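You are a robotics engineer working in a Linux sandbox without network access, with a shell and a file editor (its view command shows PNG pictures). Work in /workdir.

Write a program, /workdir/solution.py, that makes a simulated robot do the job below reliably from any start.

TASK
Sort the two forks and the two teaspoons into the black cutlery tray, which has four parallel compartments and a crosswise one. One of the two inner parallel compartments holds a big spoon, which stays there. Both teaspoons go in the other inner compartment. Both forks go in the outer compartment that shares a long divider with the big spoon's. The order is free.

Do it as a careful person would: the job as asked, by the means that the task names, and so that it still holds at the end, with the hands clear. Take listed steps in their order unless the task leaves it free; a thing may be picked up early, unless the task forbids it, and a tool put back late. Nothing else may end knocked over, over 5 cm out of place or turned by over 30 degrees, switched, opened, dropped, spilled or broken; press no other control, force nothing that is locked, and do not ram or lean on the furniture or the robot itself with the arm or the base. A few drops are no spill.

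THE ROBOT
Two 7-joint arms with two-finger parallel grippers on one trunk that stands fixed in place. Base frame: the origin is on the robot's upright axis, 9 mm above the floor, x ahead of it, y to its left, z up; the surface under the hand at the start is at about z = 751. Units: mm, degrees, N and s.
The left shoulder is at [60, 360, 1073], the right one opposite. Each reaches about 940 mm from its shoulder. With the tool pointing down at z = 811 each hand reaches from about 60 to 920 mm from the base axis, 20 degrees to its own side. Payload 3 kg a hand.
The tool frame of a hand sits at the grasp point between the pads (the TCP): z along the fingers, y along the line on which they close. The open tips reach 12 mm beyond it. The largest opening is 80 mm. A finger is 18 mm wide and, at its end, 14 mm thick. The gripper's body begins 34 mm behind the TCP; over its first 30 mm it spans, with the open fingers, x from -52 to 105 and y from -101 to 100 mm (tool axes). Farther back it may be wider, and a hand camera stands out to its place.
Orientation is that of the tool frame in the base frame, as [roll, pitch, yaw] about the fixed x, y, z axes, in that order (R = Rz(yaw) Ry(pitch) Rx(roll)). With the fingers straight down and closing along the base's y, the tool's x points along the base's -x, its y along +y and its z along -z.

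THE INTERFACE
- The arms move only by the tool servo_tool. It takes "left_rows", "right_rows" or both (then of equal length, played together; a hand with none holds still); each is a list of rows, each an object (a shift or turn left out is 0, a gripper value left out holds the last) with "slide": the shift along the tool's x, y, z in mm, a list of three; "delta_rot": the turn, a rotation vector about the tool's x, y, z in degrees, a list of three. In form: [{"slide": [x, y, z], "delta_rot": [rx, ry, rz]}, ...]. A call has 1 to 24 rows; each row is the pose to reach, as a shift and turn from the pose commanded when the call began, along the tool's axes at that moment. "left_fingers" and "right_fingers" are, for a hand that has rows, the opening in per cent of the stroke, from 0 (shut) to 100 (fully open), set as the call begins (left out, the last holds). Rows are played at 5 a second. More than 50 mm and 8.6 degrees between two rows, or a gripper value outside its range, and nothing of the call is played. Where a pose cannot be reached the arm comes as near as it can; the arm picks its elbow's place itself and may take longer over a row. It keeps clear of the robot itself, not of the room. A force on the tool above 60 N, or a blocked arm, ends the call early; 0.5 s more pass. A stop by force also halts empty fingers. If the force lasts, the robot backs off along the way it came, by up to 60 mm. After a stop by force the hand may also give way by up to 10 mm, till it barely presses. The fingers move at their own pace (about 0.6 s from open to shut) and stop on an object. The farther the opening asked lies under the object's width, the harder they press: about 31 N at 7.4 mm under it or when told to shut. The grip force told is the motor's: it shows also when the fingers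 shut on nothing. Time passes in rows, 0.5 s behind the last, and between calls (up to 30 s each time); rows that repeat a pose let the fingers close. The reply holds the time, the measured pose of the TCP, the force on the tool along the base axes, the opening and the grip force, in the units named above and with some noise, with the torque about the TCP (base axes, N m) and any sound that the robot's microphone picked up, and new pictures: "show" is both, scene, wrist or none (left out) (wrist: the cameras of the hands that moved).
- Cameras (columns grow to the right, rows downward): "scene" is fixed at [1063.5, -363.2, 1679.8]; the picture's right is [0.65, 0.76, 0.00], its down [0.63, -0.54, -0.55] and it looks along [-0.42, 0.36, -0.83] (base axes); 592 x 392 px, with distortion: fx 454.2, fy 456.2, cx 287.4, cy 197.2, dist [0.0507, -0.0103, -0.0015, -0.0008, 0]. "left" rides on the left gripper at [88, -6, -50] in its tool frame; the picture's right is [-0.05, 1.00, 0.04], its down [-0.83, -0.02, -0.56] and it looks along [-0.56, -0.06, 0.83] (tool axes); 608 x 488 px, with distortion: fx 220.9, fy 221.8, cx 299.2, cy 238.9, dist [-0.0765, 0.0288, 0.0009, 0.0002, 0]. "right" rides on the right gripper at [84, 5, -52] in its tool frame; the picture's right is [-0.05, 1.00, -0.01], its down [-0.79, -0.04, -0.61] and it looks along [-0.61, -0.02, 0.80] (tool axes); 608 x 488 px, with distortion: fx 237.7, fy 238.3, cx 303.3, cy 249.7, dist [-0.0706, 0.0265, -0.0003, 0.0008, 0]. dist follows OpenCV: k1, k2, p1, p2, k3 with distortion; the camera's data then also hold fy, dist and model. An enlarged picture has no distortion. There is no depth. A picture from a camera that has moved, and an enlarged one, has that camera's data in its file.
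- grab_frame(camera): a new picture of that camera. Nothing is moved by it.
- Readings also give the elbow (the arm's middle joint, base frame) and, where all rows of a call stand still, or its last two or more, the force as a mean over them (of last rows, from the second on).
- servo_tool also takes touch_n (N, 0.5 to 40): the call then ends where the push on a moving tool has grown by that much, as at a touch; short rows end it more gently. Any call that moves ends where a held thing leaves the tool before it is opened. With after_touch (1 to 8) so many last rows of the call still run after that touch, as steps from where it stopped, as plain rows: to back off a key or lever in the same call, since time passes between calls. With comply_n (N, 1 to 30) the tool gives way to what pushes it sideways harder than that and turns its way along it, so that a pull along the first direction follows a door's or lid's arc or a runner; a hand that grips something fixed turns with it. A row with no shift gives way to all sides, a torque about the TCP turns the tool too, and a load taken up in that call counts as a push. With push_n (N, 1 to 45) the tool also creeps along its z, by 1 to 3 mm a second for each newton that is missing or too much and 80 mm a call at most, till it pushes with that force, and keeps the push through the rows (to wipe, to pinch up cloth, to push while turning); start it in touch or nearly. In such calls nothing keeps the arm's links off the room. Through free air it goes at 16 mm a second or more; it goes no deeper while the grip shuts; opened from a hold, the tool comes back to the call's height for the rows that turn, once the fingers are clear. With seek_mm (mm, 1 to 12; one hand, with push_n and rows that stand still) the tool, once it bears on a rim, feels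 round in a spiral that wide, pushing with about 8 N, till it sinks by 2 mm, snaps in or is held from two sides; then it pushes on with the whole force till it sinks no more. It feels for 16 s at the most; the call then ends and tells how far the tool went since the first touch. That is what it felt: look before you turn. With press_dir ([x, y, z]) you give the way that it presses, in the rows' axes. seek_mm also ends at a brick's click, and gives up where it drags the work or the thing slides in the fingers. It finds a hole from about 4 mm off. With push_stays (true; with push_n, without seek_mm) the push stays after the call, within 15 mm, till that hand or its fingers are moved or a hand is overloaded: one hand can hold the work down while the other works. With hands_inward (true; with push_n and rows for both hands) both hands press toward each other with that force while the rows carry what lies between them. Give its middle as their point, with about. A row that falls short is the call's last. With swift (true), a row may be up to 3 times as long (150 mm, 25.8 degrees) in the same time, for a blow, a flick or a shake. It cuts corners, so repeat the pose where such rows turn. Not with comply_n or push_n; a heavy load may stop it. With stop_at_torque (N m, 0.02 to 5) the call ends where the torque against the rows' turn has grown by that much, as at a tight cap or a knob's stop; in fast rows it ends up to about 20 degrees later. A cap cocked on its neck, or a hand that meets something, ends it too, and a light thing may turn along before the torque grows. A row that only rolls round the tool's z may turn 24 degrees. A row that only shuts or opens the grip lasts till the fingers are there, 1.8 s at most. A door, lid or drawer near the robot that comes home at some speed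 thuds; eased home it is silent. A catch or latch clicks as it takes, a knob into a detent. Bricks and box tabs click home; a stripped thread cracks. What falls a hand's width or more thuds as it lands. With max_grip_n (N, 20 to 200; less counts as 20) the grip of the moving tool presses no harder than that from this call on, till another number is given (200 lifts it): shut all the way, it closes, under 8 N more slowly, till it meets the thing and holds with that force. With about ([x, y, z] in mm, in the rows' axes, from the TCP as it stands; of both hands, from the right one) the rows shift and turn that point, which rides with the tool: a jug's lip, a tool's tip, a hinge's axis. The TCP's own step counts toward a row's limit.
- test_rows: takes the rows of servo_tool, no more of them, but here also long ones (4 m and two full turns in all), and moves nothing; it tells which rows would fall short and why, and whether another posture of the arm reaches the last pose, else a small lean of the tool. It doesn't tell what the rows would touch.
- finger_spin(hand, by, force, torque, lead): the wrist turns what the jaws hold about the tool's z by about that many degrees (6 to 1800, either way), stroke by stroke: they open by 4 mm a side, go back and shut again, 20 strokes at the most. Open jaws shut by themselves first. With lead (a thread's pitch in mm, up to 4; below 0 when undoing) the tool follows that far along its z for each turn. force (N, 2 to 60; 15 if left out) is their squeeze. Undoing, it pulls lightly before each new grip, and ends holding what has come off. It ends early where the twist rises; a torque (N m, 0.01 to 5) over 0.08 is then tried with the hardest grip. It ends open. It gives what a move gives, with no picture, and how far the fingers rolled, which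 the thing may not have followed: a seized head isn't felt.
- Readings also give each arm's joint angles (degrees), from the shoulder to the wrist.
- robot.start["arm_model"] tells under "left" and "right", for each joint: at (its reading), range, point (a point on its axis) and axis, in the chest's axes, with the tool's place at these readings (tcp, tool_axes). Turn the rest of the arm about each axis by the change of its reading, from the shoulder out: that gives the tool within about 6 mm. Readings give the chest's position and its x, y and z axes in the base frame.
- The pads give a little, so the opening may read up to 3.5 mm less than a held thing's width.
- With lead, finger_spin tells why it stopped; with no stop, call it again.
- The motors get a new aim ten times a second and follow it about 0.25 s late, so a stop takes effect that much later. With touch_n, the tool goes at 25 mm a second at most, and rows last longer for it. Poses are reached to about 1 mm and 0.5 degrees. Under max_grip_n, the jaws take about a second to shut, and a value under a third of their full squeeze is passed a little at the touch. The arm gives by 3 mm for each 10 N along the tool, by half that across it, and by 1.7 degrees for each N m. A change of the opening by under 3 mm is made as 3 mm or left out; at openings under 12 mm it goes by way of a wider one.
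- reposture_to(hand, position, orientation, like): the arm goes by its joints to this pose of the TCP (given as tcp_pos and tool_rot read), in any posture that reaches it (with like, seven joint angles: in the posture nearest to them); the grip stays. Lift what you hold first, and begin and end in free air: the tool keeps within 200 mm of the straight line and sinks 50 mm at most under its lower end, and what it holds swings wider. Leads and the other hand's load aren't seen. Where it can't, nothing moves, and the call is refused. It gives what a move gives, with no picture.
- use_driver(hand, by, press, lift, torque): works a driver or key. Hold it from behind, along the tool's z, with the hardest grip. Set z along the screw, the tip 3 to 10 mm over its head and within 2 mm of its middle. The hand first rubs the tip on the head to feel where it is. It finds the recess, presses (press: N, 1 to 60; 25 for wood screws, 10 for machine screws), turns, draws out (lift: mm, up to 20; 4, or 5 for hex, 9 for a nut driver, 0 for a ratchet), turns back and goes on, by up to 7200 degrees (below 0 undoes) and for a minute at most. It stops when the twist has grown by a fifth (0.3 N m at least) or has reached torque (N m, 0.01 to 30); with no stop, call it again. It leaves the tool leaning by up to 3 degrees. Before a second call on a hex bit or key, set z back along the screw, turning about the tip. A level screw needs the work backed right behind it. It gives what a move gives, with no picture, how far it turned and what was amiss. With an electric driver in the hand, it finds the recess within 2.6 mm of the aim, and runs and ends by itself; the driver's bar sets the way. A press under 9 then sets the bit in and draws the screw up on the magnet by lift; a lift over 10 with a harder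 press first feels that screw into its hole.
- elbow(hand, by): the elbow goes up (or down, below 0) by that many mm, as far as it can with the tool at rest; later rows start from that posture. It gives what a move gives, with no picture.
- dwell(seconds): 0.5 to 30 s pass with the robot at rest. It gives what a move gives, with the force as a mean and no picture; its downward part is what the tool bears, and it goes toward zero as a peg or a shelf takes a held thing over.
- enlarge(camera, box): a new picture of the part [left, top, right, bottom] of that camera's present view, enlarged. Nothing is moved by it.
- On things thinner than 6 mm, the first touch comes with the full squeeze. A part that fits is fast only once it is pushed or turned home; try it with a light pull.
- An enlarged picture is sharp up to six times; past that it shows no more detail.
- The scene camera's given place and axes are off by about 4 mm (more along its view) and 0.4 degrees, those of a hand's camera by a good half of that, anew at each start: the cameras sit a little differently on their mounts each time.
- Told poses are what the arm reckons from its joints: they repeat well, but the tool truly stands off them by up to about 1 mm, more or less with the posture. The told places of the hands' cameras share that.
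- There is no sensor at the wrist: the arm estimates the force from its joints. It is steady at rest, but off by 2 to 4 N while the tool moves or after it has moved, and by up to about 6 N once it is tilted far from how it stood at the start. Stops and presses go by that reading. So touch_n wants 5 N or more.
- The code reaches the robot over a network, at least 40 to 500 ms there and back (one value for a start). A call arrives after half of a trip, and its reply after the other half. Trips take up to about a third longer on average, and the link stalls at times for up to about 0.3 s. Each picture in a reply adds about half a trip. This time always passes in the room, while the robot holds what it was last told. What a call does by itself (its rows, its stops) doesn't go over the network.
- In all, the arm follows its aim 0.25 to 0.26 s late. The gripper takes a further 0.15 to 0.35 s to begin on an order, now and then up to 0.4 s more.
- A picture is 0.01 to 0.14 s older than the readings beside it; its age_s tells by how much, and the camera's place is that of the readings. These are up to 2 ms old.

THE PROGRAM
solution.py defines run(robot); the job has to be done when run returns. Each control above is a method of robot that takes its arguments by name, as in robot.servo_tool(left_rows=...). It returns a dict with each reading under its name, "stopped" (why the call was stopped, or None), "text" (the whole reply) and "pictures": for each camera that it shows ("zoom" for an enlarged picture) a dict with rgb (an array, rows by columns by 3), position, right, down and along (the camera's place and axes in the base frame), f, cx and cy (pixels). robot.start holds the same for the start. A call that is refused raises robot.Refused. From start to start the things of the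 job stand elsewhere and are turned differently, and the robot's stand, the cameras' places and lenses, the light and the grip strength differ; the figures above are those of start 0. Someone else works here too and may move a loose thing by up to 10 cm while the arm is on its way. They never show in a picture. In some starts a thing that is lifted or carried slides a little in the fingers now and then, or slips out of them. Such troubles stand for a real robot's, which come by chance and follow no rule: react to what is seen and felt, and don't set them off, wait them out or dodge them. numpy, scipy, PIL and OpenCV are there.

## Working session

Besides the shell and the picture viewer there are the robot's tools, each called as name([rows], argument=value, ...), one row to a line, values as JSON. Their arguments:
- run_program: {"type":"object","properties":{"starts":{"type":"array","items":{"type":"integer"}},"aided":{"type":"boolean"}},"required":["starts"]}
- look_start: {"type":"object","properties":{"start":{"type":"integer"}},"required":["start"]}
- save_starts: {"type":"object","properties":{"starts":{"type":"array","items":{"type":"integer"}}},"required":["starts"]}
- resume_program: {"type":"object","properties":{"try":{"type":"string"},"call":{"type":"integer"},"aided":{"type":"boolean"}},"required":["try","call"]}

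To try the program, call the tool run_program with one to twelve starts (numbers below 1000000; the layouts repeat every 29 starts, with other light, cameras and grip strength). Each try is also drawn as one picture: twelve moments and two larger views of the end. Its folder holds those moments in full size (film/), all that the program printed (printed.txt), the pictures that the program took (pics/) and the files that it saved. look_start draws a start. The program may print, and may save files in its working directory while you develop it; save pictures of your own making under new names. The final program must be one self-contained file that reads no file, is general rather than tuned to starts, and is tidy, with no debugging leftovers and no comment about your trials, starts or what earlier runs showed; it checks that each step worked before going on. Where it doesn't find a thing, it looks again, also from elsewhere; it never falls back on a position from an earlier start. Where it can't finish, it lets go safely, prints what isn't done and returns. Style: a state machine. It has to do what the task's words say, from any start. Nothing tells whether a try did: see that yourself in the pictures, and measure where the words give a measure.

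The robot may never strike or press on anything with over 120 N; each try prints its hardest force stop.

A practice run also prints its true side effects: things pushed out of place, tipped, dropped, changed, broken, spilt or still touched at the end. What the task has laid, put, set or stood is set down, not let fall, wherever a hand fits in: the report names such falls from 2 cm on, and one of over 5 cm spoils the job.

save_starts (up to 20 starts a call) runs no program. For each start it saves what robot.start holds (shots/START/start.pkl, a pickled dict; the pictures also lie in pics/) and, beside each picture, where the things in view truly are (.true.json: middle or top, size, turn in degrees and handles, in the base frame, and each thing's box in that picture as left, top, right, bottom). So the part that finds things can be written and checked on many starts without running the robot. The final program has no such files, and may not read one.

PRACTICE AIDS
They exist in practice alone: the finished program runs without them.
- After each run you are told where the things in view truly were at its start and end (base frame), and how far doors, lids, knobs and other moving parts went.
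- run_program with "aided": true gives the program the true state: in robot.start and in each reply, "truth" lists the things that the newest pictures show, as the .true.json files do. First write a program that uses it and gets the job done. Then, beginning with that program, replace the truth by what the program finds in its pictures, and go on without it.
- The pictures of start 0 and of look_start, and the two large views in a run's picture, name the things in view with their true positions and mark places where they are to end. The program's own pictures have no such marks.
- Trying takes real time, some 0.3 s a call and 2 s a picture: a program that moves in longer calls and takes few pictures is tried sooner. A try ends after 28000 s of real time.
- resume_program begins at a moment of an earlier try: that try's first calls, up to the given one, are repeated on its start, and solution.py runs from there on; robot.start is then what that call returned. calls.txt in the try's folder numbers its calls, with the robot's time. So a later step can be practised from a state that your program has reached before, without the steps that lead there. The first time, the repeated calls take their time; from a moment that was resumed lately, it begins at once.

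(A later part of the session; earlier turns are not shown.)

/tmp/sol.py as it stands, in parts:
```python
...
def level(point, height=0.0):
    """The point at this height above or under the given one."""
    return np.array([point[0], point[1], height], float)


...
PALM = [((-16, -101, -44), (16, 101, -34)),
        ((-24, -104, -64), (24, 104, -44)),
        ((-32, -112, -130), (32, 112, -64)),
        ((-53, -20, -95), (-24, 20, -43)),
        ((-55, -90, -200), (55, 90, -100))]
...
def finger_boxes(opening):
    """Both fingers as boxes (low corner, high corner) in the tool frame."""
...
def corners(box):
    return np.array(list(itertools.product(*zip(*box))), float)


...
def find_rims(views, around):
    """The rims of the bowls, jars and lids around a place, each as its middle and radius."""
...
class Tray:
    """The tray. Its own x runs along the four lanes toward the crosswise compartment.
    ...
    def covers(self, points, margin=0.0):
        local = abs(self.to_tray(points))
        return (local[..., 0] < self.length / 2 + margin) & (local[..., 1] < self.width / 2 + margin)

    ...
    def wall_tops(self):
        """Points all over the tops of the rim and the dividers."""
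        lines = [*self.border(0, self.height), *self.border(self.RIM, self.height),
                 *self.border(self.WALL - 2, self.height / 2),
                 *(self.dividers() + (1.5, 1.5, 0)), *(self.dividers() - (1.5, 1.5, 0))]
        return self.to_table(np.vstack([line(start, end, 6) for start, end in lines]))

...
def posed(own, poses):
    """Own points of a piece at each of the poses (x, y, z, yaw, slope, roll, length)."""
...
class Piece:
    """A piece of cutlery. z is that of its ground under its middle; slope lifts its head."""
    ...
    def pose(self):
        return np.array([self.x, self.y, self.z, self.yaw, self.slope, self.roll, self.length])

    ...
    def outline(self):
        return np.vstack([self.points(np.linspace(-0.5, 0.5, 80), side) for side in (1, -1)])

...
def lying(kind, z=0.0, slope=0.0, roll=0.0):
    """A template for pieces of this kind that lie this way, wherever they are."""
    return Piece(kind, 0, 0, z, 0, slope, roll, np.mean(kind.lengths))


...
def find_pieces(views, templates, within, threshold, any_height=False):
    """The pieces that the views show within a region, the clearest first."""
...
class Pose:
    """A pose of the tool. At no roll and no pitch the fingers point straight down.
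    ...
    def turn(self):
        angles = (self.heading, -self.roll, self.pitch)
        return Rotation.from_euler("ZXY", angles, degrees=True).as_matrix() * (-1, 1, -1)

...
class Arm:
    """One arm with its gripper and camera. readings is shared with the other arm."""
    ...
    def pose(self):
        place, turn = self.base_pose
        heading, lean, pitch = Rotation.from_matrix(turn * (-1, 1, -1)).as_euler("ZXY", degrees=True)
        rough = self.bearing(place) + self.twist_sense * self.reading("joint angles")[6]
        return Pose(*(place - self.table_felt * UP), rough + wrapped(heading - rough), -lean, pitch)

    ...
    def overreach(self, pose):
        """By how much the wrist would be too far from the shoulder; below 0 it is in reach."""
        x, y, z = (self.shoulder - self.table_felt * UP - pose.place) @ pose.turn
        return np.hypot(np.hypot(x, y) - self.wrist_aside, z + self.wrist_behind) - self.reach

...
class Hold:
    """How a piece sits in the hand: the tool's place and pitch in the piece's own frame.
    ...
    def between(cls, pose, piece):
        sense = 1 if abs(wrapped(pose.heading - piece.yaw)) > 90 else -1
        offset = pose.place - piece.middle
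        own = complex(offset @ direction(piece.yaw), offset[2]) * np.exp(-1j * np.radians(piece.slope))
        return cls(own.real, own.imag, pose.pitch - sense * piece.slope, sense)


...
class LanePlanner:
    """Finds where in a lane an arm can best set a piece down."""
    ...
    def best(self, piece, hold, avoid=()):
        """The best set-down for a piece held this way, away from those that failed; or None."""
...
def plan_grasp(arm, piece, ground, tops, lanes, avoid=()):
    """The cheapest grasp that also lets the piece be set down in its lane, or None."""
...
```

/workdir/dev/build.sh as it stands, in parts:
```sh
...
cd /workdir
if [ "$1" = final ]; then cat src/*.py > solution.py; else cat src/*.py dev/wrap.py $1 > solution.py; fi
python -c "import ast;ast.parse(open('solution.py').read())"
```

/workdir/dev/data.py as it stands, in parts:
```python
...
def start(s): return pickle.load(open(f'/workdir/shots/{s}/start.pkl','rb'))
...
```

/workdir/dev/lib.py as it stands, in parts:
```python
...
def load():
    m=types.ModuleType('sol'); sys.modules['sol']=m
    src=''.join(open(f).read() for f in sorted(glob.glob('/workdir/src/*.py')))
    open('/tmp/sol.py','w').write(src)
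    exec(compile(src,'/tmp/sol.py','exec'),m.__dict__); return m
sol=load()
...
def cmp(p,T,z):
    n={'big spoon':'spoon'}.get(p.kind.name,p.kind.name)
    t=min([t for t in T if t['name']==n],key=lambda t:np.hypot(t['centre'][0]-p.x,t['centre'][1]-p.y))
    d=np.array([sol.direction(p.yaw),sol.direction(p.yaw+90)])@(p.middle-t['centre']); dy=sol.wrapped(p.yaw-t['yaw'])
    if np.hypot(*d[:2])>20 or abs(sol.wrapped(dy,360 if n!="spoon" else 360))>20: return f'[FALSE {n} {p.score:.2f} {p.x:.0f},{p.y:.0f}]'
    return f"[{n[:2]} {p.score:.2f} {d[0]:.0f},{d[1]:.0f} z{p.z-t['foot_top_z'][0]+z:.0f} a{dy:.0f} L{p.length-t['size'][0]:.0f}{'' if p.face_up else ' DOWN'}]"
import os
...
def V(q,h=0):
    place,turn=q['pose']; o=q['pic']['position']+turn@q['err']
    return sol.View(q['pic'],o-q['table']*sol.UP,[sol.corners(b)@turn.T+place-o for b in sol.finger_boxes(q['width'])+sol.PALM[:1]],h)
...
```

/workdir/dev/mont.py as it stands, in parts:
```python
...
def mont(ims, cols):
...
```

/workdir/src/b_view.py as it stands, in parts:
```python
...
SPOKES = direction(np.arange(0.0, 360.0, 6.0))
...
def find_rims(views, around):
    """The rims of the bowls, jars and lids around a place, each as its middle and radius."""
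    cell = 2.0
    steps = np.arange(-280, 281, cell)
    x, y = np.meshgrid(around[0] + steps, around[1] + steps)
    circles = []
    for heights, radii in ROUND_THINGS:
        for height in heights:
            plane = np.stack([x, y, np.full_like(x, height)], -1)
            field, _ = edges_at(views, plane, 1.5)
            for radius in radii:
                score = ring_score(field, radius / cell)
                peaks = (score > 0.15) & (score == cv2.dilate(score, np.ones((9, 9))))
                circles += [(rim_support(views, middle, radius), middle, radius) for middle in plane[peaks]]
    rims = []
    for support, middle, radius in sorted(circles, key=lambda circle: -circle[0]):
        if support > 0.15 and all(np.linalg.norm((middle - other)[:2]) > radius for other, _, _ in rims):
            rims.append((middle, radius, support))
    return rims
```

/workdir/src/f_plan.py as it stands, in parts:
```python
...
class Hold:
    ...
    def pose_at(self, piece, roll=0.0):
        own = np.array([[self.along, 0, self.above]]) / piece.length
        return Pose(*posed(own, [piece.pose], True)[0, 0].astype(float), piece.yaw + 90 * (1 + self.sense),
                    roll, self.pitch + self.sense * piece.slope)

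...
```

```bash
cd /workdir && ls runs/007_start0 runs/009_start4 sets | head -80; cat runs/007_start0/trace.txt | cut -c1-260; cat dev/p6.py; cat dev/tplan.py; cat dev/e2.py
```

```text
runs/007_start0:
calls.txt
film
film.png
log.pkl
pics
printed.txt
solution.py
trace.txt

runs/009_start4:
calls.txt
film
film.png
log.pkl
pics
printed.txt
solution.py
trace.txt

sets:
007_start0.pkl
008_start1.pkl
008_start12.pkl
008_start13.pkl
008_start17.pkl
008_start2.pkl
008_start6.pkl
009_start10.pkl
009_start11.pkl
009_start3.pkl
009_start4.pkl
009_start5.pkl
009_start7.pkl
009_start8.pkl
009_start9.pkl
   # 1 ODD [("right joints allow a turn about the tool's z of", '[100.0, -260.0]')]
   # 3 ODD [("right joints allow a turn about the tool's z of", '[100.0, -220.0]')]
   # 5 ODD [("right joints allow a turn about the tool's z of", '[120.0, -220.0]')]
   # 7 ODD [("right joints allow a turn about the tool's z of", '[130.0, -190.0]')]
   # 9 ODD [("left joints allow a turn about the tool's z of", '[260.0, -100.0]')]
   # 11 ODD [("left joints allow a turn about the tool's z of", '[220.0, -100.0]')]
   # 13 ODD [("left joints allow a turn about the tool's z of", '[220.0, -120.0]')]
   # 15 ODD [("left joints allow a turn about the tool's z of", '[190.0, -130.0]')]
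   found tea(592,-409,-1 a138 s1 L143 q0.49) for(701,214,1 a-174 s1 L186 q0.44) for(729,487,1 a-14 s-0 L183 q0.40) for(971,-395,2 a-100 s-1 L185 q0.36) tea(721,-263,0 a-176 s1 L139 q0.35) tea(261,15,0 a86 s3 L135 q0.33) 6.6s
0 SURVEY r [(750.3, [-2.6, 2.9, -0.3]), (750.6, [0.3, 0.4, -2.1])] tray 679.8 -52.8 358.3 370.7 309.2 52.5 (8.4s)
   # 17 ODD [("right joints allow a turn about the tool's z of", '[130.0, -220.0]')]
   # 20 ODD [("right joints allow a turn about the tool's z of", '[120.0, -220.0]')]
   found big(645,-16,5 a-2 s4 L188 q0.57) 2.2s
16 CHECK_TRAY r  tray 680.4 -53.2 358.5 373.7 309.9 52.0 (2.9s)
22 CHOOSE r  (0.0s)
   # 23 ODD [("right joints allow a turn about the tool's z of", '[120.0, -220.0]')]
   # 26 ODD [("right joints allow a turn about the tool's z of", '[120.0, -210.0]')]
   found tea(595,-411,-2 a139 s0 L136 q0.51) for(388,-402,1 a71 s2 L181 q0.37) 1.6s
   found tea(593,-408,0 a139 s1 L141 q0.58) 0.2s
22 INSPECT r tea(593,-408,0 a139 s1 L141 q0.58) c1.4 [592 -407 14 -41 0 1] o24 True (2.7s)
   # 29 ODD [("right joints allow a turn about the tool's z of", '[120.0, -280.0]')]
28 APPROACH r  (0.1s)
   # 31 ODD [("right joints allow a turn about the tool's z of", '[120.0, -290.0]')]
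   # 32 STOP stopped in row 9 (right hand): the force on the tool changed by as much as was asked; the commanded pose now l [[591.7, -407.2, 764.0]]
   # 32 ODD [("right joints allow a turn about the tool's z of", '[120.0, -290.0]'), ('stopped in row 9 (right hand)', 'the force on the tool changed by as much as was asked; the c')]
   # 33 ODD [("right joints allow a turn about the tool's z of", '[120.0, -290.0]')]
   # 34 ODD [("right joints allow a turn about the tool's z of", '[120.0, -290.0]')]
   # 35 ODD [("right joints allow a turn about the tool's z of", '[120.0, -290.0]')]
30 GRASP r w23.9 felt-seen 0.7 (0.0s)
   # 36 ODD [("right joints allow a turn about the tool's z of", '[120.0, -280.0]')]
   # 37 ODD [("right joints allow a turn about the tool's z of", '[120.0, -200.0]')]
   # 40 ODD [("right joints allow a turn about the tool's z of", '[120.0, -220.0]')]
   found tea(647,-371,-1 a139 s-1 L136 q0.38) for(388,-404,2 a72 s-1 L191 q0.37) 1.5s
   found  0.1s
35 INSPECT r  (1.7s)
   # 43 ODD [("right joints allow a turn about the tool's z of", '[130.0, -210.0]')]
   # 46 ODD [("right joints allow a turn about the tool's z of", '[120.0, -240.0]')]
   found tea(720,-269,5 a-178 s5 L149 q0.44) tea(654,-370,-0 a143 s0 L146 q0.43) 1.3s
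   found tea(652,-369,-6 a142 s6 L141 q0.54) 0.2s
42 INSPECT r tea(652,-369,-6 a142 s6 L141 q0.54) c6.0 [652 -369 14 -38 0 -0] o24 True (2.9s)
   # 49 ODD [("right joints allow a turn about the tool's z of", '[120.0, -280.0]')]
48 APPROACH r  (0.1s)
   # 51 ODD [("right joints allow a turn about the tool's z of", '[120.0, -280.0]')]
   # 52 STOP stopped in row 10 (right hand): the force on the tool changed by as much as was asked; the commanded pose now  [[651.8, -368.9, 763.8]]
   # 52 ODD [("right joints allow a turn about the tool's z of", '[120.0, -280.0]'), ('stopped in row 10 (right hand)', 'the force on the tool changed by as much as was asked; the c')]
   # 53 ODD [("right joints allow a turn about the tool's z of", '[120.0, -280.0]')]
   # 54 ODD [("right joints allow a turn about the tool's z of", '[120.0, -280.0]')]
50 GRASP r w5.7 felt-seen 0.6 (0.0s)
   # 55 ODD [("right joints allow a turn about the tool's z of", '[120.0, -280.0]')]
   # 56 ODD [("right joints allow a turn about the tool's z of", '[260.0, -130.0]')]
   # 57 ODD [("right joints allow a turn about the tool's z of", '[300.0, -80.0]')]
54 CARRY r hold 3,20,-6,1 c0.1 [645 -89 24 178 0 -6] low19 w5.5 (0.1s)
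57 AIM r  tray 680.4 -53.2 358.5 373.7 309.9 52.0 sup 0.72 680.4 -52.4 358.8 373.7 309.9 52.2 (0.0s)
   # 59 ODD [("right joints allow a turn about the tool's z of", '[300.0, -80.0]')]
   # 60 ODD [("right joints allow a turn about the tool's z of", '[300.0, -80.0]')]
   # 61 ODD [("right joints allow a turn about the tool's z of", '[300.0, -80.0]')]
   # 62 ODD [("right joints allow a turn about the tool's z of", '[300.0, -80.0]')]
58 SET_DOWN r  (0.0s)
   # 63 ODD [("right joints allow a turn about the tool's z of", '[130.0, -220.0]')]
   # 64 ODD [("right joints allow a turn about the tool's z of", '[130.0, -220.0]')]
   # 67 ODD [("right joints allow a turn about the tool's z of", '[120.0, -230.0]')]
   found tea(649,-88,5 a-1 s-1 L140 q0.59) big(645,-16,5 a-2 s3 L187 q0.58) 2.3s
62 CHECK_TRAY r  tray 680.3 -53.2 358.5 373.3 309.4 52.2 (3.0s)
69 CHOOSE r  (0.0s)
   # 70 ODD [("right joints allow a turn about the tool's z of", '[130.0, -240.0]')]
   # 73 ODD [("right joints allow a turn about the tool's z of", '[120.0, -220.0]')]
   found tea(873,-205,1 a90 s-1 L136 q0.38) for(971,-387,3 a-101 s0 L201 q0.37) 1.0s
   found  0.2s
69 INSPECT r  (1.4s)
75 CHOOSE r  (0.0s)
   # 76 ODD [("right joints allow a turn about the tool's z of", '[130.0, -220.0]')]
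   # 79 ODD [("right joints allow a turn about the tool's z of", '[120.0, -230.0]')]
   found tea(724,-265,0 a-174 s0 L130 q0.50) for(896,-173,0 a-95 s-1 L197 q0.40) 1.2s
   found tea(723,-264,-2 a-174 s-1 L130 q0.53) 0.2s
75 INSPECT r tea(723,-264,-2 a-174 s-1 L130 q0.53) c6.0 [722 -265 16 6 -4 -1] o24 False (3.4s)
   # 82 ODD [("right joints allow a turn about the tool's z of", '[150.0, -240.0]')]
81 APPROACH r  (0.1s)
   # 84 ODD [("right joints allow a turn about the tool's z of", '[150.0, -240.0]')]
   # 85 ODD [("right joints allow a turn about the tool's z of", '[150.0, -240.0]')]
   # 86 ODD [("right joints allow a turn about the tool's z of", '[150.0, -240.0]')]
83 GRASP r w5.5 felt-seen 0.6 (0.0s)
   # 87 ODD [("right joints allow a turn about the tool's z of", '[150.0, -240.0]')]
   # 88 ODD [("right joints allow a turn about the tool's z of", '[290.0, -100.0]')]
   # 89 ODD [("right joints allow a turn about the tool's z of", '[300.0, -90.0]')]
86 CARRY r hold 1,19,-0,1 c0.0 [645 -89 23 178 0 0] low17 w5.5 (0.1s)
89 AIM r  tray 680.3 -53.2 358.5 373.3 309.4 52.2 sup 0.51 680.3 -52.7 359.5 373.3 309.4 50.6 (0.1s)
   # 91 ODD [("right joints allow a turn about the tool's z of", '[300.0, -90.0]')]
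   # 92 STOP stopped in row 14 (right hand): the force on the tool changed by as much as was asked; the commanded pose now  [[645.0, -87.5, 779.3]]
   # 92 ODD [("right joints allow a turn about the tool's z of", '[300.0, -90.0]'), ('stopped in row 14 (right hand)', 'the force on the tool changed by as much as was asked; the c')]
   # 93 ODD [("right joints allow a turn about the tool's z of", '[300.0, -90.0]')]
   # 94 ODD [("right joints allow a turn about the tool's z of", '[300.0, -90.0]')]
90 SET_DOWN r  (0.0s)
   # 95 ODD [("right joints allow a turn about the tool's z of", '[130.0, -220.0]')]
   # 96 ODD [("right joints allow a turn about the tool's z of", '[130.0, -220.0]')]
   # 99 ODD [("right joints allow a turn about the tool's z of", '[120.0, -230.0]')]
   found tea(649,-86,5 a2 s1 L143 q0.59) big(645,-16,5 a-2 s4 L188 q0.57) 3.3s
94 CHECK_TRAY r  tray 680.4 -53.4 358.5 374.2 310.3 51.5 (4.2s)
101 CHOOSE r  (0.0s)
   # 102 ODD [("right joints allow a turn about the tool's z of", '[130.0, -190.0]')]
   # 103 ODD [("left joints allow a turn about the tool's z of", '[220.0, -130.0]')]
   # 106 ODD [("left joints allow a turn about the tool's z of", '[230.0, -120.0]')]
   found tea(909,54,3 a92 s-1 L130 q0.48) for(702,213,2 a-174 s1 L182 q0.47) 1.4s
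   found for(702,214,1 a-174 s1 L180 q0.55) 0.3s
101 INSPECT l for(702,214,1 a-174 s1 L180 q0.55) c2.7 [700 213 14 6 0 1] o24 True (2.8s)
   # 109 ODD [("left joints allow a turn about the tool's z of", '[260.0, -130.0]')]
108 APPROACH l  (0.1s)
   # 111 ODD [("left joints allow a turn about the tool's z of", '[260.0, -130.0]')]
   # 112 STOP stopped in row 9 (left hand): the force on the tool changed by as much as was asked; the commanded pose now li [[700.6, 213.5, 764.0]]
   # 112 ODD [("left joints allow a turn about the tool's z of", '[260.0, -130.0]'), ('stopped in row 9 (left hand)', 'the force on the tool changed by as much as was asked; the c')]
   # 113 ODD [("left joints allow a turn about the tool's z of", '[260.0, -130.0]')]
   # 114 ODD [("left joints allow a turn about the tool's z of", '[260.0, -130.0]')]
110 GRASP l w5.7 felt-seen 0.3 (0.0s)
   # 115 STOP stopped in row 5 (left hand): the held thing left the tool; the commanded pose is now the measured one [[700.0, 213.5, 826.1]]
   # 115 ODD [("left joints allow a turn about the tool's z of", '[260.0, -130.0]'), ('stopped in row 5 (left hand)', 'the held thing left the tool; the commanded pose is now the ')]
114 CARRY l hold 2,12,-0,1 c1.3 [649 58 16 -182 0 0] low20 w0.0 (0.0s)
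115 LOST l  (0.0s)
   # 116 ODD [("left joints allow a turn about the tool's z of", '[260.0, -130.0]')]
   # 117 ODD [("left joints allow a turn about the tool's z of", '[230.0, -120.0]')]
   # 120 ODD [("left joints allow a turn about the tool's z of", '[220.0, -130.0]')]
   found tea(910,53,3 a92 s-1 L130 q0.49) for(708,218,1 a-170 s1 L179 q0.47) for(497,281,1 a-88 s1 L196 q0.37) 1.5s
   found for(707,218,0 a-170 s0 L179 q0.55) 0.4s
115 INSPECT l for(707,218,0 a-170 s0 L179 q0.55) c2.7 [705 218 14 10 0 0] o24 True (2.8s)
   # 123 ODD [("left joints allow a turn about the tool's z of", '[260.0, -120.0]')]
122 APPROACH l  (0.1s)
   # 125 ODD [("left joints allow a turn about the tool's z of", '[260.0, -120.0]')]
   # 126 STOP stopped in row 10 (left hand): the force on the tool changed by as much as was asked; the commanded pose now l [[705.3, 217.7, 763.6]]
   # 126 ODD [("left joints allow a turn about the tool's z of", '[260.0, -120.0]'), ('stopped in row 10 (left hand)', 'the force on the tool changed by as much as was asked; the c')]
   # 127 ODD [("left joints allow a turn about the tool's z of", '[260.0, -120.0]')]
   # 128 ODD [("left joints allow a turn about the tool's z of", '[260.0, -120.0]')]
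124 GRASP l w5.7 felt-seen 0.1 (0.0s)
   # 129 ODD [("left joints allow a turn about the tool's z of", '[260.0, -120.0]')]
   # 130 ODD [("left joints allow a turn about the tool's z of", '[110.0, -280.0]')]
   # 131 ODD [("left joints allow a turn about the tool's z of", '[80.0, -300.0]')]
128 CARRY l hold 2,13,-0,1 c1.0 [649 58 17 -182 0 0] low20 w5.7 (0.1s)
131 AIM l  tray 680.4 -53.4 358.5 374.2 310.3 51.5 sup 0.78 680.4 -52.5 358.1 374.2 310.3 51.5 (0.1s)
   # 133 ODD [("left joints allow a turn about the tool's z of", '[80.0, -300.0]')]
   # 134 ODD [("left joints allow a turn about the tool's z of", '[90.0, -300.0]')]
   # 135 ODD [("left joints allow a turn about the tool's z of", '[90.0, -300.0]')]
   # 136 ODD [("left joints allow a turn about the tool's z of", '[80.0, -300.0]')]
132 SET_DOWN l  (0.0s)
   # 137 ODD [("left joints allow a turn about the tool's z of", '[220.0, -120.0]')]
   # 138 ODD [("left joints allow a turn about the tool's z of", '[220.0, -120.0]')]
   # 141 ODD [("left joints allow a turn about the tool's z of", '[220.0, -120.0]')]
   found for(647,57,4 a-2 s-1 L182 q0.77) big(646,-16,3 a-1 s-0 L193 q0.64) tea(652,-81,6 a-5 s3 L141 q0.59) 2.8s
136 CHECK_TRAY l  tray 682.6 -53.4 358.2 374.5 310.5 51.3 (3.7s)
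143 CHOOSE l  (0.0s)
   # 144 ODD [("left joints allow a turn about the tool's z of", '[230.0, -120.0]')]
   # 147 ODD [("left joints allow a turn about the tool's z of", '[220.0, -130.0]')]
   found for(733,486,0 a-14 s-1 L181 q0.48) for(544,296,2 a-102 s-2 L186 q0.36) 1.5s
   found for(730,487,-0 a-14 s-1 L177 q0.58) 0.3s
143 INSPECT l for(730,487,-0 a-14 s-1 L177 q0.58) c2.4 [731 486 14 -14 0 1] o24 True (2.6s)
   # 150 ODD [("left joints allow a turn about the tool's z of", '[210.0, -170.0]')]
149 APPROACH l  (0.1s)
   # 152 ODD [("left joints allow a turn about the tool's z of", '[210.0, -170.0]')]
   # 153 STOP stopped in row 12 (left hand): the force on the tool changed by as much as was asked; the commanded pose now l [[732.2, 486.3, 763.7]]
   # 153 ODD [("left joints allow a turn about the tool's z of", '[210.0, -170.0]'), ('stopped in row 12 (left hand)', 'the force on the tool changed by as much as was asked; the c')]
   # 154 ODD [("left joints allow a turn about the tool's z of", '[210.0, -170.0]')]
   # 155 ODD [("left joints allow a turn about the tool's z of", '[210.0, -170.0]')]
151 GRASP l w5.7 felt-seen 0.1 (0.0s)
   # 156 ODD [("left joints allow a turn about the tool's z of", '[210.0, -170.0]')]
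   # 157 ODD [("left joints allow a turn about the tool's z of", '[260.0, -120.0]')]
155 CARRY l hold 1,14,0,-1 c0.4 [652 58 18 -2 0 0] low19 w5.7 (0.1s)
157 AIM l  tray 682.6 -53.4 358.2 374.5 310.5 51.3 sup 0.78 682.6 -52.7 358.1 374.5 310.5 51.9 (0.1s)
   # 159 ODD [("left joints allow a turn about the tool's z of", '[270.0, -120.0]')]
   # 160 STOP stopped in row 9 (left hand): the force on the tool changed by as much as was asked; the commanded pose now li [[652.3, 57.0, 780.1]]
   # 160 ODD [("left joints allow a turn about the tool's z of", '[270.0, -120.0]'), ('stopped in row 9 (left hand)', 'the force on the tool changed by as much as was asked; the c')]
   # 161 ODD [("left joints allow a turn about the tool's z of", '[270.0, -120.0]')]
   # 162 ODD [("left joints allow a turn about the tool's z of", '[260.0, -120.0]')]
158 SET_DOWN l  (0.0s)
   # 163 ODD [("left joints allow a turn about the tool's z of", '[220.0, -130.0]')]
   # 166 ODD [("left joints allow a turn about the tool's z of", '[220.0, -120.0]')]
   found for(648,57,8 a-1 s-1 L184 q0.76) big(646,-16,2 a-2 s1 L193 q0.67) tea(650,-86,6 a1 s1 L142 q0.60) 3.0s
162 CHECK_TRAY l  tray 682.4 -53.3 358.2 374.0 310.2 51.7 (4.0s)
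168 CHOOSE l  (0.0s)
   # 169 ODD [("left joints allow a turn about the tool's z of", '[190.0, -130.0]')]
168 FINISH l  (0.0s)


_rng=np.random.default_rng(1)
def _carry(self):
    arm=self.arm; height=CARRY_HEIGHT+self.hold.above
    rng=np.random.default_rng(int(abs(self.tray.x*10))+self.inspections)
    plan=self.set_down_plan=self.lane_planner(arm,self.piece.kind).best(self.piece,self.hold)
    arm.rise(height)
    if not self.holding(): return State.LOST
    a=arm.pose.values; b=replace(plan.pose,z=height).values
    sh=np.linspace(0,1,50); sh=sh[self.tray.covers((a+(b-a)*sh[:,None])[:,:3],35)]
    u=rng.uniform(sh.min(),0.93)
    arm.move(Pose(*(a+(b-a)*u)),30); arm.shot()
    arm.grip(30)
    pose=arm.pose; mid=level(pose.place,30)
    arm.look_twice(mid,290,pose.heading,mid+(self.piece.length/2+50)*direction(np.arange(0,360,30)))
    self.sorted[self.piece.kind].append(plan.piece)
    return State.CHECK_TRAY
Job.carry=_carry
Job.astray=lambda self,p: False
_fin=Job.finish
def _finish(self):
    for x,y in((900,50),(960,200),(850,-400)):
        mid=np.array([x,y,0.]); self.use(self.nearest_arm(mid))
        self.arm.look_twice(mid,280,0,mid+150*direction(np.arange(0,360,30)))
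    return State.END
Job.finish=_finish
from lib import *
class R: pass
for s in range(18):
    r=R(); r.start=start(s); T=truth(s); t=tray_truth(s); z=t['foot_top_z'][0]
    tray=sol.Tray(*t['centre'][:2],t['yaw']+90,t['size'][1]-1,t['size'][0]-2,t['size'][2])
    out=[]
    for h,kind,lane in(('left',sol.FORK,3),('right',sol.TEASPOON,1)):
        arm=sol.Arm(r,h,dict(r.start)); arm.table_felt=z; mate=None
        tops=[tray.wall_tops()]+[np.array([*o['centre'][:2],o['size'][2]])+rr*sol.direction(np.arange(0,360,6.)) for o in T if any(k in o['name'] for k in('bowl','jar')) for rr in np.arange(o['size'][0]/2+3,0,-10)]
        for p in [p for p in T if p['name']==kind.name]:
            t0=time.time()
            pc=sol.Piece(kind,*p['centre'][:2],0,p['yaw'],0,p['size'][0]); lanes=sol.LanePlanner(arm,tray,lane,mate)
            g=sol.plan_grasp(arm,pc,0,np.vstack(tops),lanes)
            if g is None: out.append('NONE'); continue
            H=sol.Hold.between(g.pose,pc); d=lanes.best(pc,H); mate=d.piece.yaw
            out.append(f'c{g.cost:.0f} s{H.along:.0f} z{H.above:.0f} p{H.pitch:.0f} r{g.pose.roll} R{d.pose.roll} f{d.lowest-d.pose.z:.0f} o{arm.overreach(d.pose):.0f} {time.time()-t0:.0f}s')
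    print(s,' | '.join(out))
from lib import *
import multiprocessing as mp
cv2.setNumThreads(1)
def templates(): return [sol.lying(k,z,s) for k in(sol.FORK,sol.TEASPOON) for z,s in((4,0),(42,0),(28,20),(28,-20))]+[sol.lying(sol.BIG_SPOON,4)]
def work(f):
    S_=pickle.load(open(f,'rb')); T=sol.Tray(*S_['tray']); out=[]; ims=[]
    for pr in S_['pairs']:
        if pr[0]['state']!='CARRY': continue
        t0=time.time(); Z=[V(pr[1],25),V(pr[3],25)]; W=[V(pr[0]),V(pr[2])]
        Tf=T.fitted(W+Z,(3,3,1,2,2,2),(4,2.5,1.5))
        Z=[v.without(Tf.top_lines()) for v in Z]
        ps=sol.find_pieces(Z,templates(),lambda p:np.ones(len(p),bool),0.25,True)
        s=[]
        for p in ps:
            m=match(p,pr[1])
            s.append(f"{p.kind.name[:3]} {p.score:.2f} "+(f"t{m[0]['tilt']} s{p.slope:.0f} r{p.roll:.0f} dz{p.z+.055*p.length-m[0]['centre'][2]+S_['z']:.0f}" if m else 'FALSE'))
        out.append(f"{S_['name'][9:]} {pr[1]['i']} {time.time()-t0:.0f}s "+' | '.join(s))
        im=show(Z[0])
        for p in ps: dots(im,Z[0],p.outline()[::2],(0,255,0) if p.score>.42 else (0,0,255),1.2)
        k=310/max(im.shape); ims.append(cv2.resize(im,None,fx=k,fy=k,interpolation=cv2.INTER_AREA))
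    return out,ims
if __name__=='__main__':
    R=mp.Pool(2).map(work,sorted(glob.glob('/workdir/sets/009*.pkl')))
    print('\n'.join(sum([r[0] for r in R],[]))); cv2.imwrite('../view/a.png',mont(sum([r[1] for r in R],[]),6))
```

View /workdir/runs/007_start0/film.png

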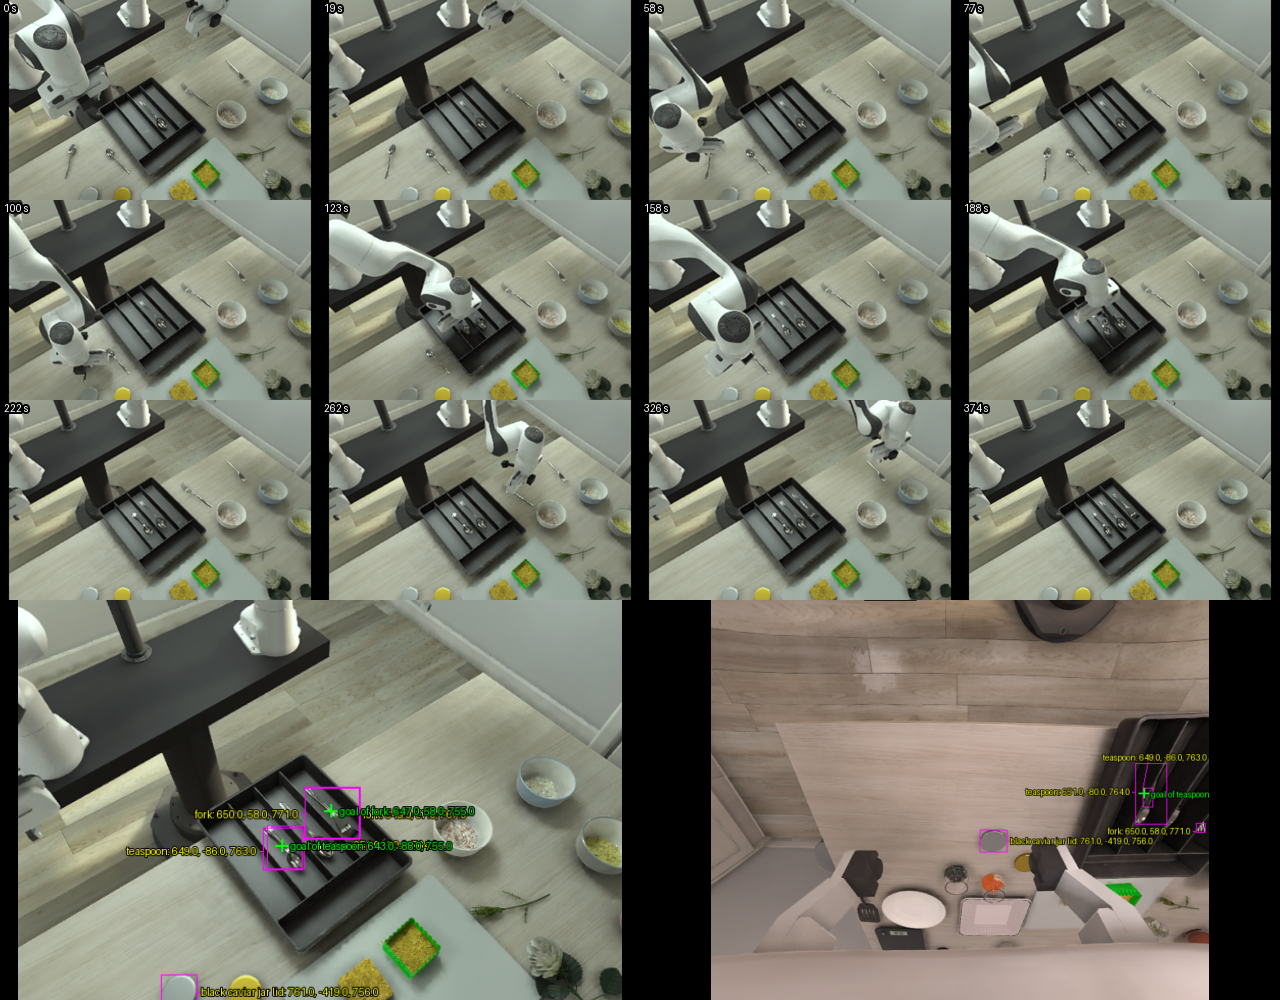

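```bash
cd /workdir && python - <<'E'
import re
def sub(f,a,b,n=1):
    s=open(f).read(); assert a in s,(f,a); open(f,'w').write(s.replace(a,b) if n==0 else s.replace(a,b,n))
sub('src/f_plan.py','posed(own, [piece.pose], True)','posed(own, [piece.pose])')
sub('dev/wrap.py',"{'' if p.face_up else ' DOWN'}"," r{p.roll:.0f}")
sub('dev/lib.py',"{'' if p.face_up else ' DOWN'}"," r{p.roll:.0f}")
sub('src/b_view.py','''        if support > 0.15 and all(np.linalg.norm((middle - other)[:2]) > radius for other, _, _ in rims):
            rims.append((middle, radius, support))
    return rims
''','''        if support > 0.3 and all(np.linalg.norm((middle - other)[:2]) > radius for other, _ in rims):
            rims.append((middle, radius))
    return rims


def round_tops(rims):
    """Points all over the tops of the things with these rims, a little on the safe side."""
    return [level(middle, max(middle[2], 1.2 * radius * (middle[2] > 20)) + 2) + ring * SPOKES
            for middle, radius in rims for ring in np.arange(radius + 3, 0, -10)]
''')
E
cat dev/mkset.py; cat dev/e4.py; grep -v ODD runs/009_start4/trace.txt | cut -c1-200 | grep -n -B3 -A3 "829\|INSPECT l  " | head -60; grep -v ODD runs/008_start12/trace.txt | cut -c1-200 | grep -B3 -A1 "INSPECT l"
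```

```text
"collect the look_twice pairs and the surveys of the run logs, with the truth"
from lib import *
os.makedirs('/workdir/sets',exist_ok=True)
for d in sorted(glob.glob('/workdir/runs/'+sys.argv[1])):
    name=os.path.basename(d); L=runlog(name); P=pics(L); A=arms(L); T,z=true_tray(L)
    def item(p):
        a=A[p['hand']]; a.readings=p['rd']
        return dict(pic=p['pic'],pose=a.base_pose,width=a.width,err=a.camera_error,table=a.table_seen,truth=p['truth'],state=p['state'],i=p['i'],hand=p['hand'])
    pairs=[]; k=0
    while k<len(P)-3:
        if [p['zoom'] for p in P[k:k+4]]==[False,True,False,True]: pairs.append([item(p) for p in P[k:k+4]]); k+=4
        else: k+=1
    used={q['i'] for p in pairs for q in p}
    pickle.dump(dict(name=name,tray=tv(T),z=z,pairs=pairs,surveys=[[item(p) for p in g] for g in groups(P,'SURVEY')],
        singles=[item(p) for p in P if p['i'] not in used and p['state']!='SURVEY']),open(f'/workdir/sets/{name}.pkl','wb'))
from lib import *
import multiprocessing as mp
cv2.setNumThreads(1)
def work(f):
    S_=pickle.load(open(f,'rb')); out=[]
    for pr in S_['pairs']:
        if pr[0]['state']!='INSPECT': continue
        W=[V(pr[0]),V(pr[2])]; Z=V(pr[1])
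        c=[t for t in cutlery(pr[1]) if t['name']!='spoon']; ctr=Z.locate(*np.mean(np.nonzero(np.isfinite(Z.grey)),1)[::-1],0)
        t=min(c,key=lambda t:np.linalg.norm((t['centre']-ctr)[:2]))
        if np.linalg.norm((t['centre']-ctr)[:2])>90: continue
        mid=np.array(t['centre']); t0=time.time(); rims=sol.find_rims(W,mid); used=set()
        for o in pr[1]['truth']:
            if not any(k in o['name'] for k in('bowl','jar')): continue
            m=[k for k,r in enumerate(rims) if np.linalg.norm((r[0]-o['centre'])[:2])<15 and abs(r[0][2]-o['size'][2])<15]; used|=set(m)
            d=np.linalg.norm((mid-o['centre'])[:2])-o['size'][0]/2; n='lid' if 'lid' in o['name'] else 'jar' if 'jar' in o['name'] else 'bowl'
            if d<(125 if n!='lid' else 70): out.append((n,S_['name'],pr[0]['i'],round(d),round(float(rims[m[0]][2]),2) if m else 0,np.array([*(rims[m[0]][0]-[*o['centre'][:2],o['size'][2]]),rims[m[0]][1]-o['size'][0]/2]) if m else None))
        out+=[('F',S_['name'],pr[0]['i'],round(np.linalg.norm((mid-r[0])[:2])-r[1]),round(float(r[2]),2),r[0].round(0)) for k,r in enumerate(rims) if k not in used and np.linalg.norm((mid-r[0])[:2])-r[1]<125]
    return out
if __name__=='__main__':
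    R=sum(mp.Pool(2).map(work,sorted(glob.glob('/workdir/sets/*.pkl'))),[])
    for n in('lid','jar','bowl'):
        r=[x for x in R if x[0]==n]; E=np.array([x[5] for x in r if x[4]])
        if len(E): print(n,sorted(x[4] for x in r),E.mean(0),abs(E).max(0),[x[1:4] for x in r if x[4]<.16])
    print([(x[1][9:],x[3],x[5].astype(int).tolist()) for x in R if x[0]=='bowl' and x[4]])
    for x in sorted([x for x in R if x[0]=='F'],key=lambda x:-x[4])[:10]: print(x)
3-   found big(756,-8,3 a172 s0 L190 q0.64) 1.9s
4-17 CHECK_TRAY l  tray 725.7 31.3 171.7 387.7 297.5 51.5 (3.4s)
5-24 CHOOSE l  (0.0s)
6:   found for(829,530,0 a-107 s-1 L187 q0.52) tea(850,327,-1 a67 s3 L136 q0.40) for(723,300,1 a-40 s-1 L181 q0.37) 1.7s
7:   found for(829,529,-0 a-107 s1 L189 q0.60) 0.3s
8:24 INSPECT l  (7.0s)
9-30 CHOOSE l  (0.0s)
10-   found for(832,532,0 a-107 s-1 L182 q0.52) for(732,301,3 a-40 s-3 L183 q0.42) 1.6s
11-   found for(728,300,-2 a-36 s1 L191 q0.56) 0.4s
--
18-44 LOST l  (0.0s)
19-   found for(831,530,4 a-107 s-1 L181 q0.53) for(782,260,-2 a-36 s1 L190 q0.46) 1.7s
20-   found  0.2s
21:44 INSPECT l  (2.1s)
22-   found for(830,529,2 a-107 s0 L188 q0.53) for(783,259,2 a-36 s-1 L180 q0.50) for(950,100,8 a88 s-1 L208 q0.35) 1.5s
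23-   found for(782,259,-1 a-36 s2 L190 q0.63) 0.3s
24-51 INSPECT l for(782,259,-0 a-36 s0 L184 q0.62) c13.3 [739 291 14 -36 0 0] o24 True (5.2s)
--
31-82 CHOOSE l  (0.0s)
32-   found  2.1s
33-   found  0.2s
34:82 INSPECT l  (2.5s)
35-94 CHOOSE l  (0.0s)
36-   found tea(737,-363,-0 a165 s1 L141 q0.55) tea(752,-475,-1 a-153 s-4 L134 q0.46) tea(856,-142,-4 a2 s0 L145 q0.35) 1.9s
37-   found tea(741,-364,-1 a166 s1 L133 q0.52) 0.2s
--
73-209 CHOOSE l  (0.0s)
74-   found for(830,530,1 a-107 s-1 L187 q0.55) 1.6s
75-   found for(830,531,1 a-107 s0 L185 q0.62) 0.3s
76:209 INSPECT l  (6.8s)
77-215 CHOOSE l  (0.0s)
78-   found for(830,531,2 a-107 s1 L190 q0.49) tea(220,169,0 a76 s1 L130 q0.34) tea(855,-146,-1 a1 s0 L130 q0.34) tea(269,-32,1 a-12 s1 L132 q0.32) 14.5s
79-215 SURVEY l [(766.3, [0.5, -0.8, 0.4]), (764.6, [4.5, 0.8, -4.0])] tray 726.5 31.2 171.9 389.4 297.5 52.4 (17.7s)
74 CHOOSE r  (0.0s)
   found for(722,449,3 a103 s-1 L184 q0.61) tea(520,305,2 a76 s4 L150 q0.39) 0.9s
   found for(723,450,1 a103 s-1 L186 q0.66) 0.2s
74 INSPECT l for(723,450,1 a103 s0 L186 q0.65) c40.9 [730 418 16 103 4 -6] o24 True (3.0s)
81 APPROACH l  (0.1s)
--
102 CHOOSE l  (0.0s)
   found for(728,177,2 a20 s1 L187 q0.60) tea(862,12,0 a88 s4 L130 q0.36) 1.1s
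   found for(729,177,2 a20 s-0 L187 q0.62) 0.3s
102 INSPECT l  (4.1s)
108 CHOOSE l  (0.0s)
--
138 CHOOSE l  (0.0s)
   found for(728,177,2 a20 s0 L185 q0.59) tea(946,242,2 a-158 s2 L148 q0.41) tea(862,14,1 a88 s4 L132 q0.37) tea(523,160,1 a93 s-1 L130 q0.35) 1.0s
   found for(728,177,1 a20 s0 L186 q0.64) 0.3s
138 INSPECT l for(728,177,0 a20 s0 L187 q0.63) c36.8 [698 166 16 20 4 -6] o24 True (4.3s)
144 APPROACH l  (0.1s)
```

```bash
cd /workdir/dev && export OMP_NUM_THREADS=1 OPENBLAS_NUM_THREADS=1 && cat > e5.py <<'E'
"cache the inspected situations (piece, rims, tray) for planner tests"
from lib import *
import multiprocessing as mp
cv2.setNumThreads(1)
def work(f):
    S_=pickle.load(open(f,'rb')); out=[]; T=sol.Tray(*S_['tray']); seen=[]
    for pr in S_['pairs']:
        if pr[0]['state']!='INSPECT': continue
        W=[V(pr[0]),V(pr[2])]; Z=[V(pr[1]),V(pr[3])]
        ps=sol.find_pieces(Z,[sol.lying(sol.FORK),sol.lying(sol.TEASPOON)],lambda p:~T.covers(p),0.42)
        for p in ps[:1]:
            if any(np.linalg.norm(p.middle-q)<6 for q in seen): continue
            seen.append(p.middle)
            out.append(dict(name=S_['name'],i=pr[0]['i'],hand=pr[0]['hand'],kind=p.kind.name,pose=p.pose,rims=sol.find_rims(W,p.middle),tray=S_['tray'],z=S_['z'],truth=pr[1]['truth']))
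    return out
if __name__=='__main__':
    R=sum(mp.Pool(2).map(work,sorted(glob.glob('/workdir/sets/*.pkl'))),[]); pickle.dump(R,open('/tmp/sit.pkl','wb')); print(len(R))
E
time python e5.py; cat data.py mont.py
```

```text
62
import pickle, json, glob, numpy as np
def truth(s):
    seen={}
    for c in ('scene','left','right'):
        for t in json.load(open(f'/workdir/shots/{s}/pics/000_{c}.true.json'))['things']:
            seen[(t['name'],tuple(t.get('centre',t.get('top'))))]=t
    return list(seen.values())
def tray_truth(s): return [t for t in truth(s) if t['name']=='cutlery tray' and 'centre' in t][0]
def survey(s): return pickle.load(open(f'/workdir/runs/006_start{s}/log.pkl','rb'))
def start(s): return pickle.load(open(f'/workdir/shots/{s}/start.pkl','rb'))
S=[1,2,3,4,5,6,7,11,13,16]
import cv2, numpy as np, sys
def mont(ims, cols):
    h=max(i.shape[0] for i in ims); w=max(i.shape[1] for i in ims)
    rows=(len(ims)+cols-1)//cols
    M=np.zeros((rows*h,cols*w,3),np.uint8)
    for k,i in enumerate(ims):
        if i.ndim==2: i=cv2.cvtColor(i,cv2.COLOR_GRAY2BGR)
        M[k//cols*h:k//cols*h+i.shape[0],k%cols*w:k%cols*w+i.shape[1]]=i
    return M
real	1m33.959s
user	2m45.837s
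sys	0m16.547s
```

```bash
cd /workdir/dev && export OMP_NUM_THREADS=1 OPENBLAS_NUM_THREADS=1 && cat > tp2.py <<'E'
from lib import *
import multiprocessing as mp
class R: pass
K={'fork':sol.FORK,'teaspoon':sol.TEASPOON}
def mkarm(s,h,z):
    r=R(); r.start=start(s%29); arm=sol.Arm(r,h,dict(r.start)); arm.table_felt=z; return arm
def draw(pc,tops,arm,g,text='',size=320,span=520):
    im=np.full((size,size,3),255,np.uint8); k=size/span
    def px(P): P=np.atleast_2d(P); return np.stack([size/2-(P[:,1]-pc.y)*k,size/2-(P[:,0]-pc.x)*k],-1).astype(np.int32)
    for p,z in zip(px(tops),tops[:,2]): cv2.circle(im,tuple(map(int,p)),1,(int(255-min(z*3,255)),100,int(min(z*3,255))),-1)
    for p in px(pc.outline()): cv2.circle(im,tuple(map(int,p)),1,(0,0,0),-1)
    if g is not None:
        for b in sol.PALM[:1]+sol.finger_boxes(g.opening)[:2]+arm.body[-2:-1]: cv2.polylines(im,[cv2.convexHull(px(sol.corners(b)@g.pose.turn.T+g.pose.place))],True,(0,160,0),1)
    cv2.putText(im,text,(2,12),0,0.4,(0,0,0),1,cv2.LINE_AA); cv2.rectangle(im,(0,0),(size-1,size-1),(0,0,0)); return im
def work(S_):
    s=int(S_['name'].split('start')[1]); arm=mkarm(s,S_['hand'],S_['z']); T=sol.Tray(*S_['tray'])
    pc=sol.Piece(K[S_['kind']],*S_['pose']); pc=sol.replace(pc,z=0,slope=0,roll=0)
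    tops=np.vstack([T.wall_tops(),*sol.round_tops(S_['rims'])]); t0=time.time()
    lanes=sol.LanePlanner(arm,T,3 if S_['kind']=='fork' else 1,None)
    g=sol.plan_grasp(arm,pc,0,tops,lanes); dt=time.time()-t0
    if g is None: return 99,f"{s} {S_['i']} NONE over {arm.overreach(sol.Pose(*pc.middle+100*sol.UP,0)):.0f}",draw(pc,tops,arm,None,f"{s} NONE")
    H=sol.Hold.between(g.pose,pc); d=lanes.best(pc,H)
    t=f"{s} c{g.cost:.0f}/{d.cost:.0f} s{H.along:.0f} z{H.above:.0f} p{H.pitch:.0f} r{g.pose.roll} R{d.pose.roll} f{d.lowest-d.pose.z:.0f} {dt:.0f}s"
    return g.cost,t,draw(pc,tops,arm,g,t)
if __name__=='__main__':
    R_=sorted(mp.Pool(2).map(work,pickle.load(open('/tmp/sit.pkl','rb'))),key=lambda r:-r[0])
    print('\n'.join(r[1] for r in R_[:24])); cv2.imwrite('../view/a.png',mont([r[2] for r in R_[:12]],4))
E
time python tp2.py
```

```text
4 26 NONE over -12
12 c37/21 s-32 z16 p-6 r4 R-10 f16 2s
12 c33/24 s-44 z14 p0 r0 R-10 f16 2s
6 c23/11 s-60 z14 p0 r0 R-10 f8 1s
6 c23/11 s-60 z14 p0 r0 R-10 f8 1s
17 c20/2 s-79 z14 p6 r0 R0 f5 1s
4 c15/1 s-66 z14 p0 r0 R0 f1 1s
13 c15/10 s2 z16 p-6 r-4 R-10 f9 1s
13 c14/10 s2 z16 p-6 r4 R-10 f9 0s
4 c5/2 s2 z14 p-6 r0 R0 f2 0s
3 c5/2 s-9 z15 p0 r0 R0 f-4 0s
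3 c5/1 s1 z17 p6 r0 R0 f-5 0s
11 c4/0 s-24 z14 p0 r0 R0 f-2 0s
3 c4/1 s1 z14 p-6 r0 R0 f-2 0s
3 c4/1 s1 z15 p12 r0 R0 f0 1s
8 c4/3 s2 z14 p-6 r0 R0 f-5 0s
9 c4/2 s2 z15 p0 r4 R0 f-0 0s
5 c4/1 s-9 z14 p0 r0 R0 f3 0s
3 c4/2 s2 z14 p-6 r0 R0 f-1 0s
1 c4/1 s2 z16 p0 r-4 R0 f1 0s
8 c3/1 s1 z15 p12 r0 R0 f-3 0s
10 c3/1 s2 z17 p0 r-4 R0 f1 0s
0 c3/0 s1 z15 p0 r-4 R0 f-4 0s
1 c3/0 s1 z15 p0 r-4 R0 f-2 0s
real	0m12.145s
user	0m21.738s
sys	0m0.199s
```

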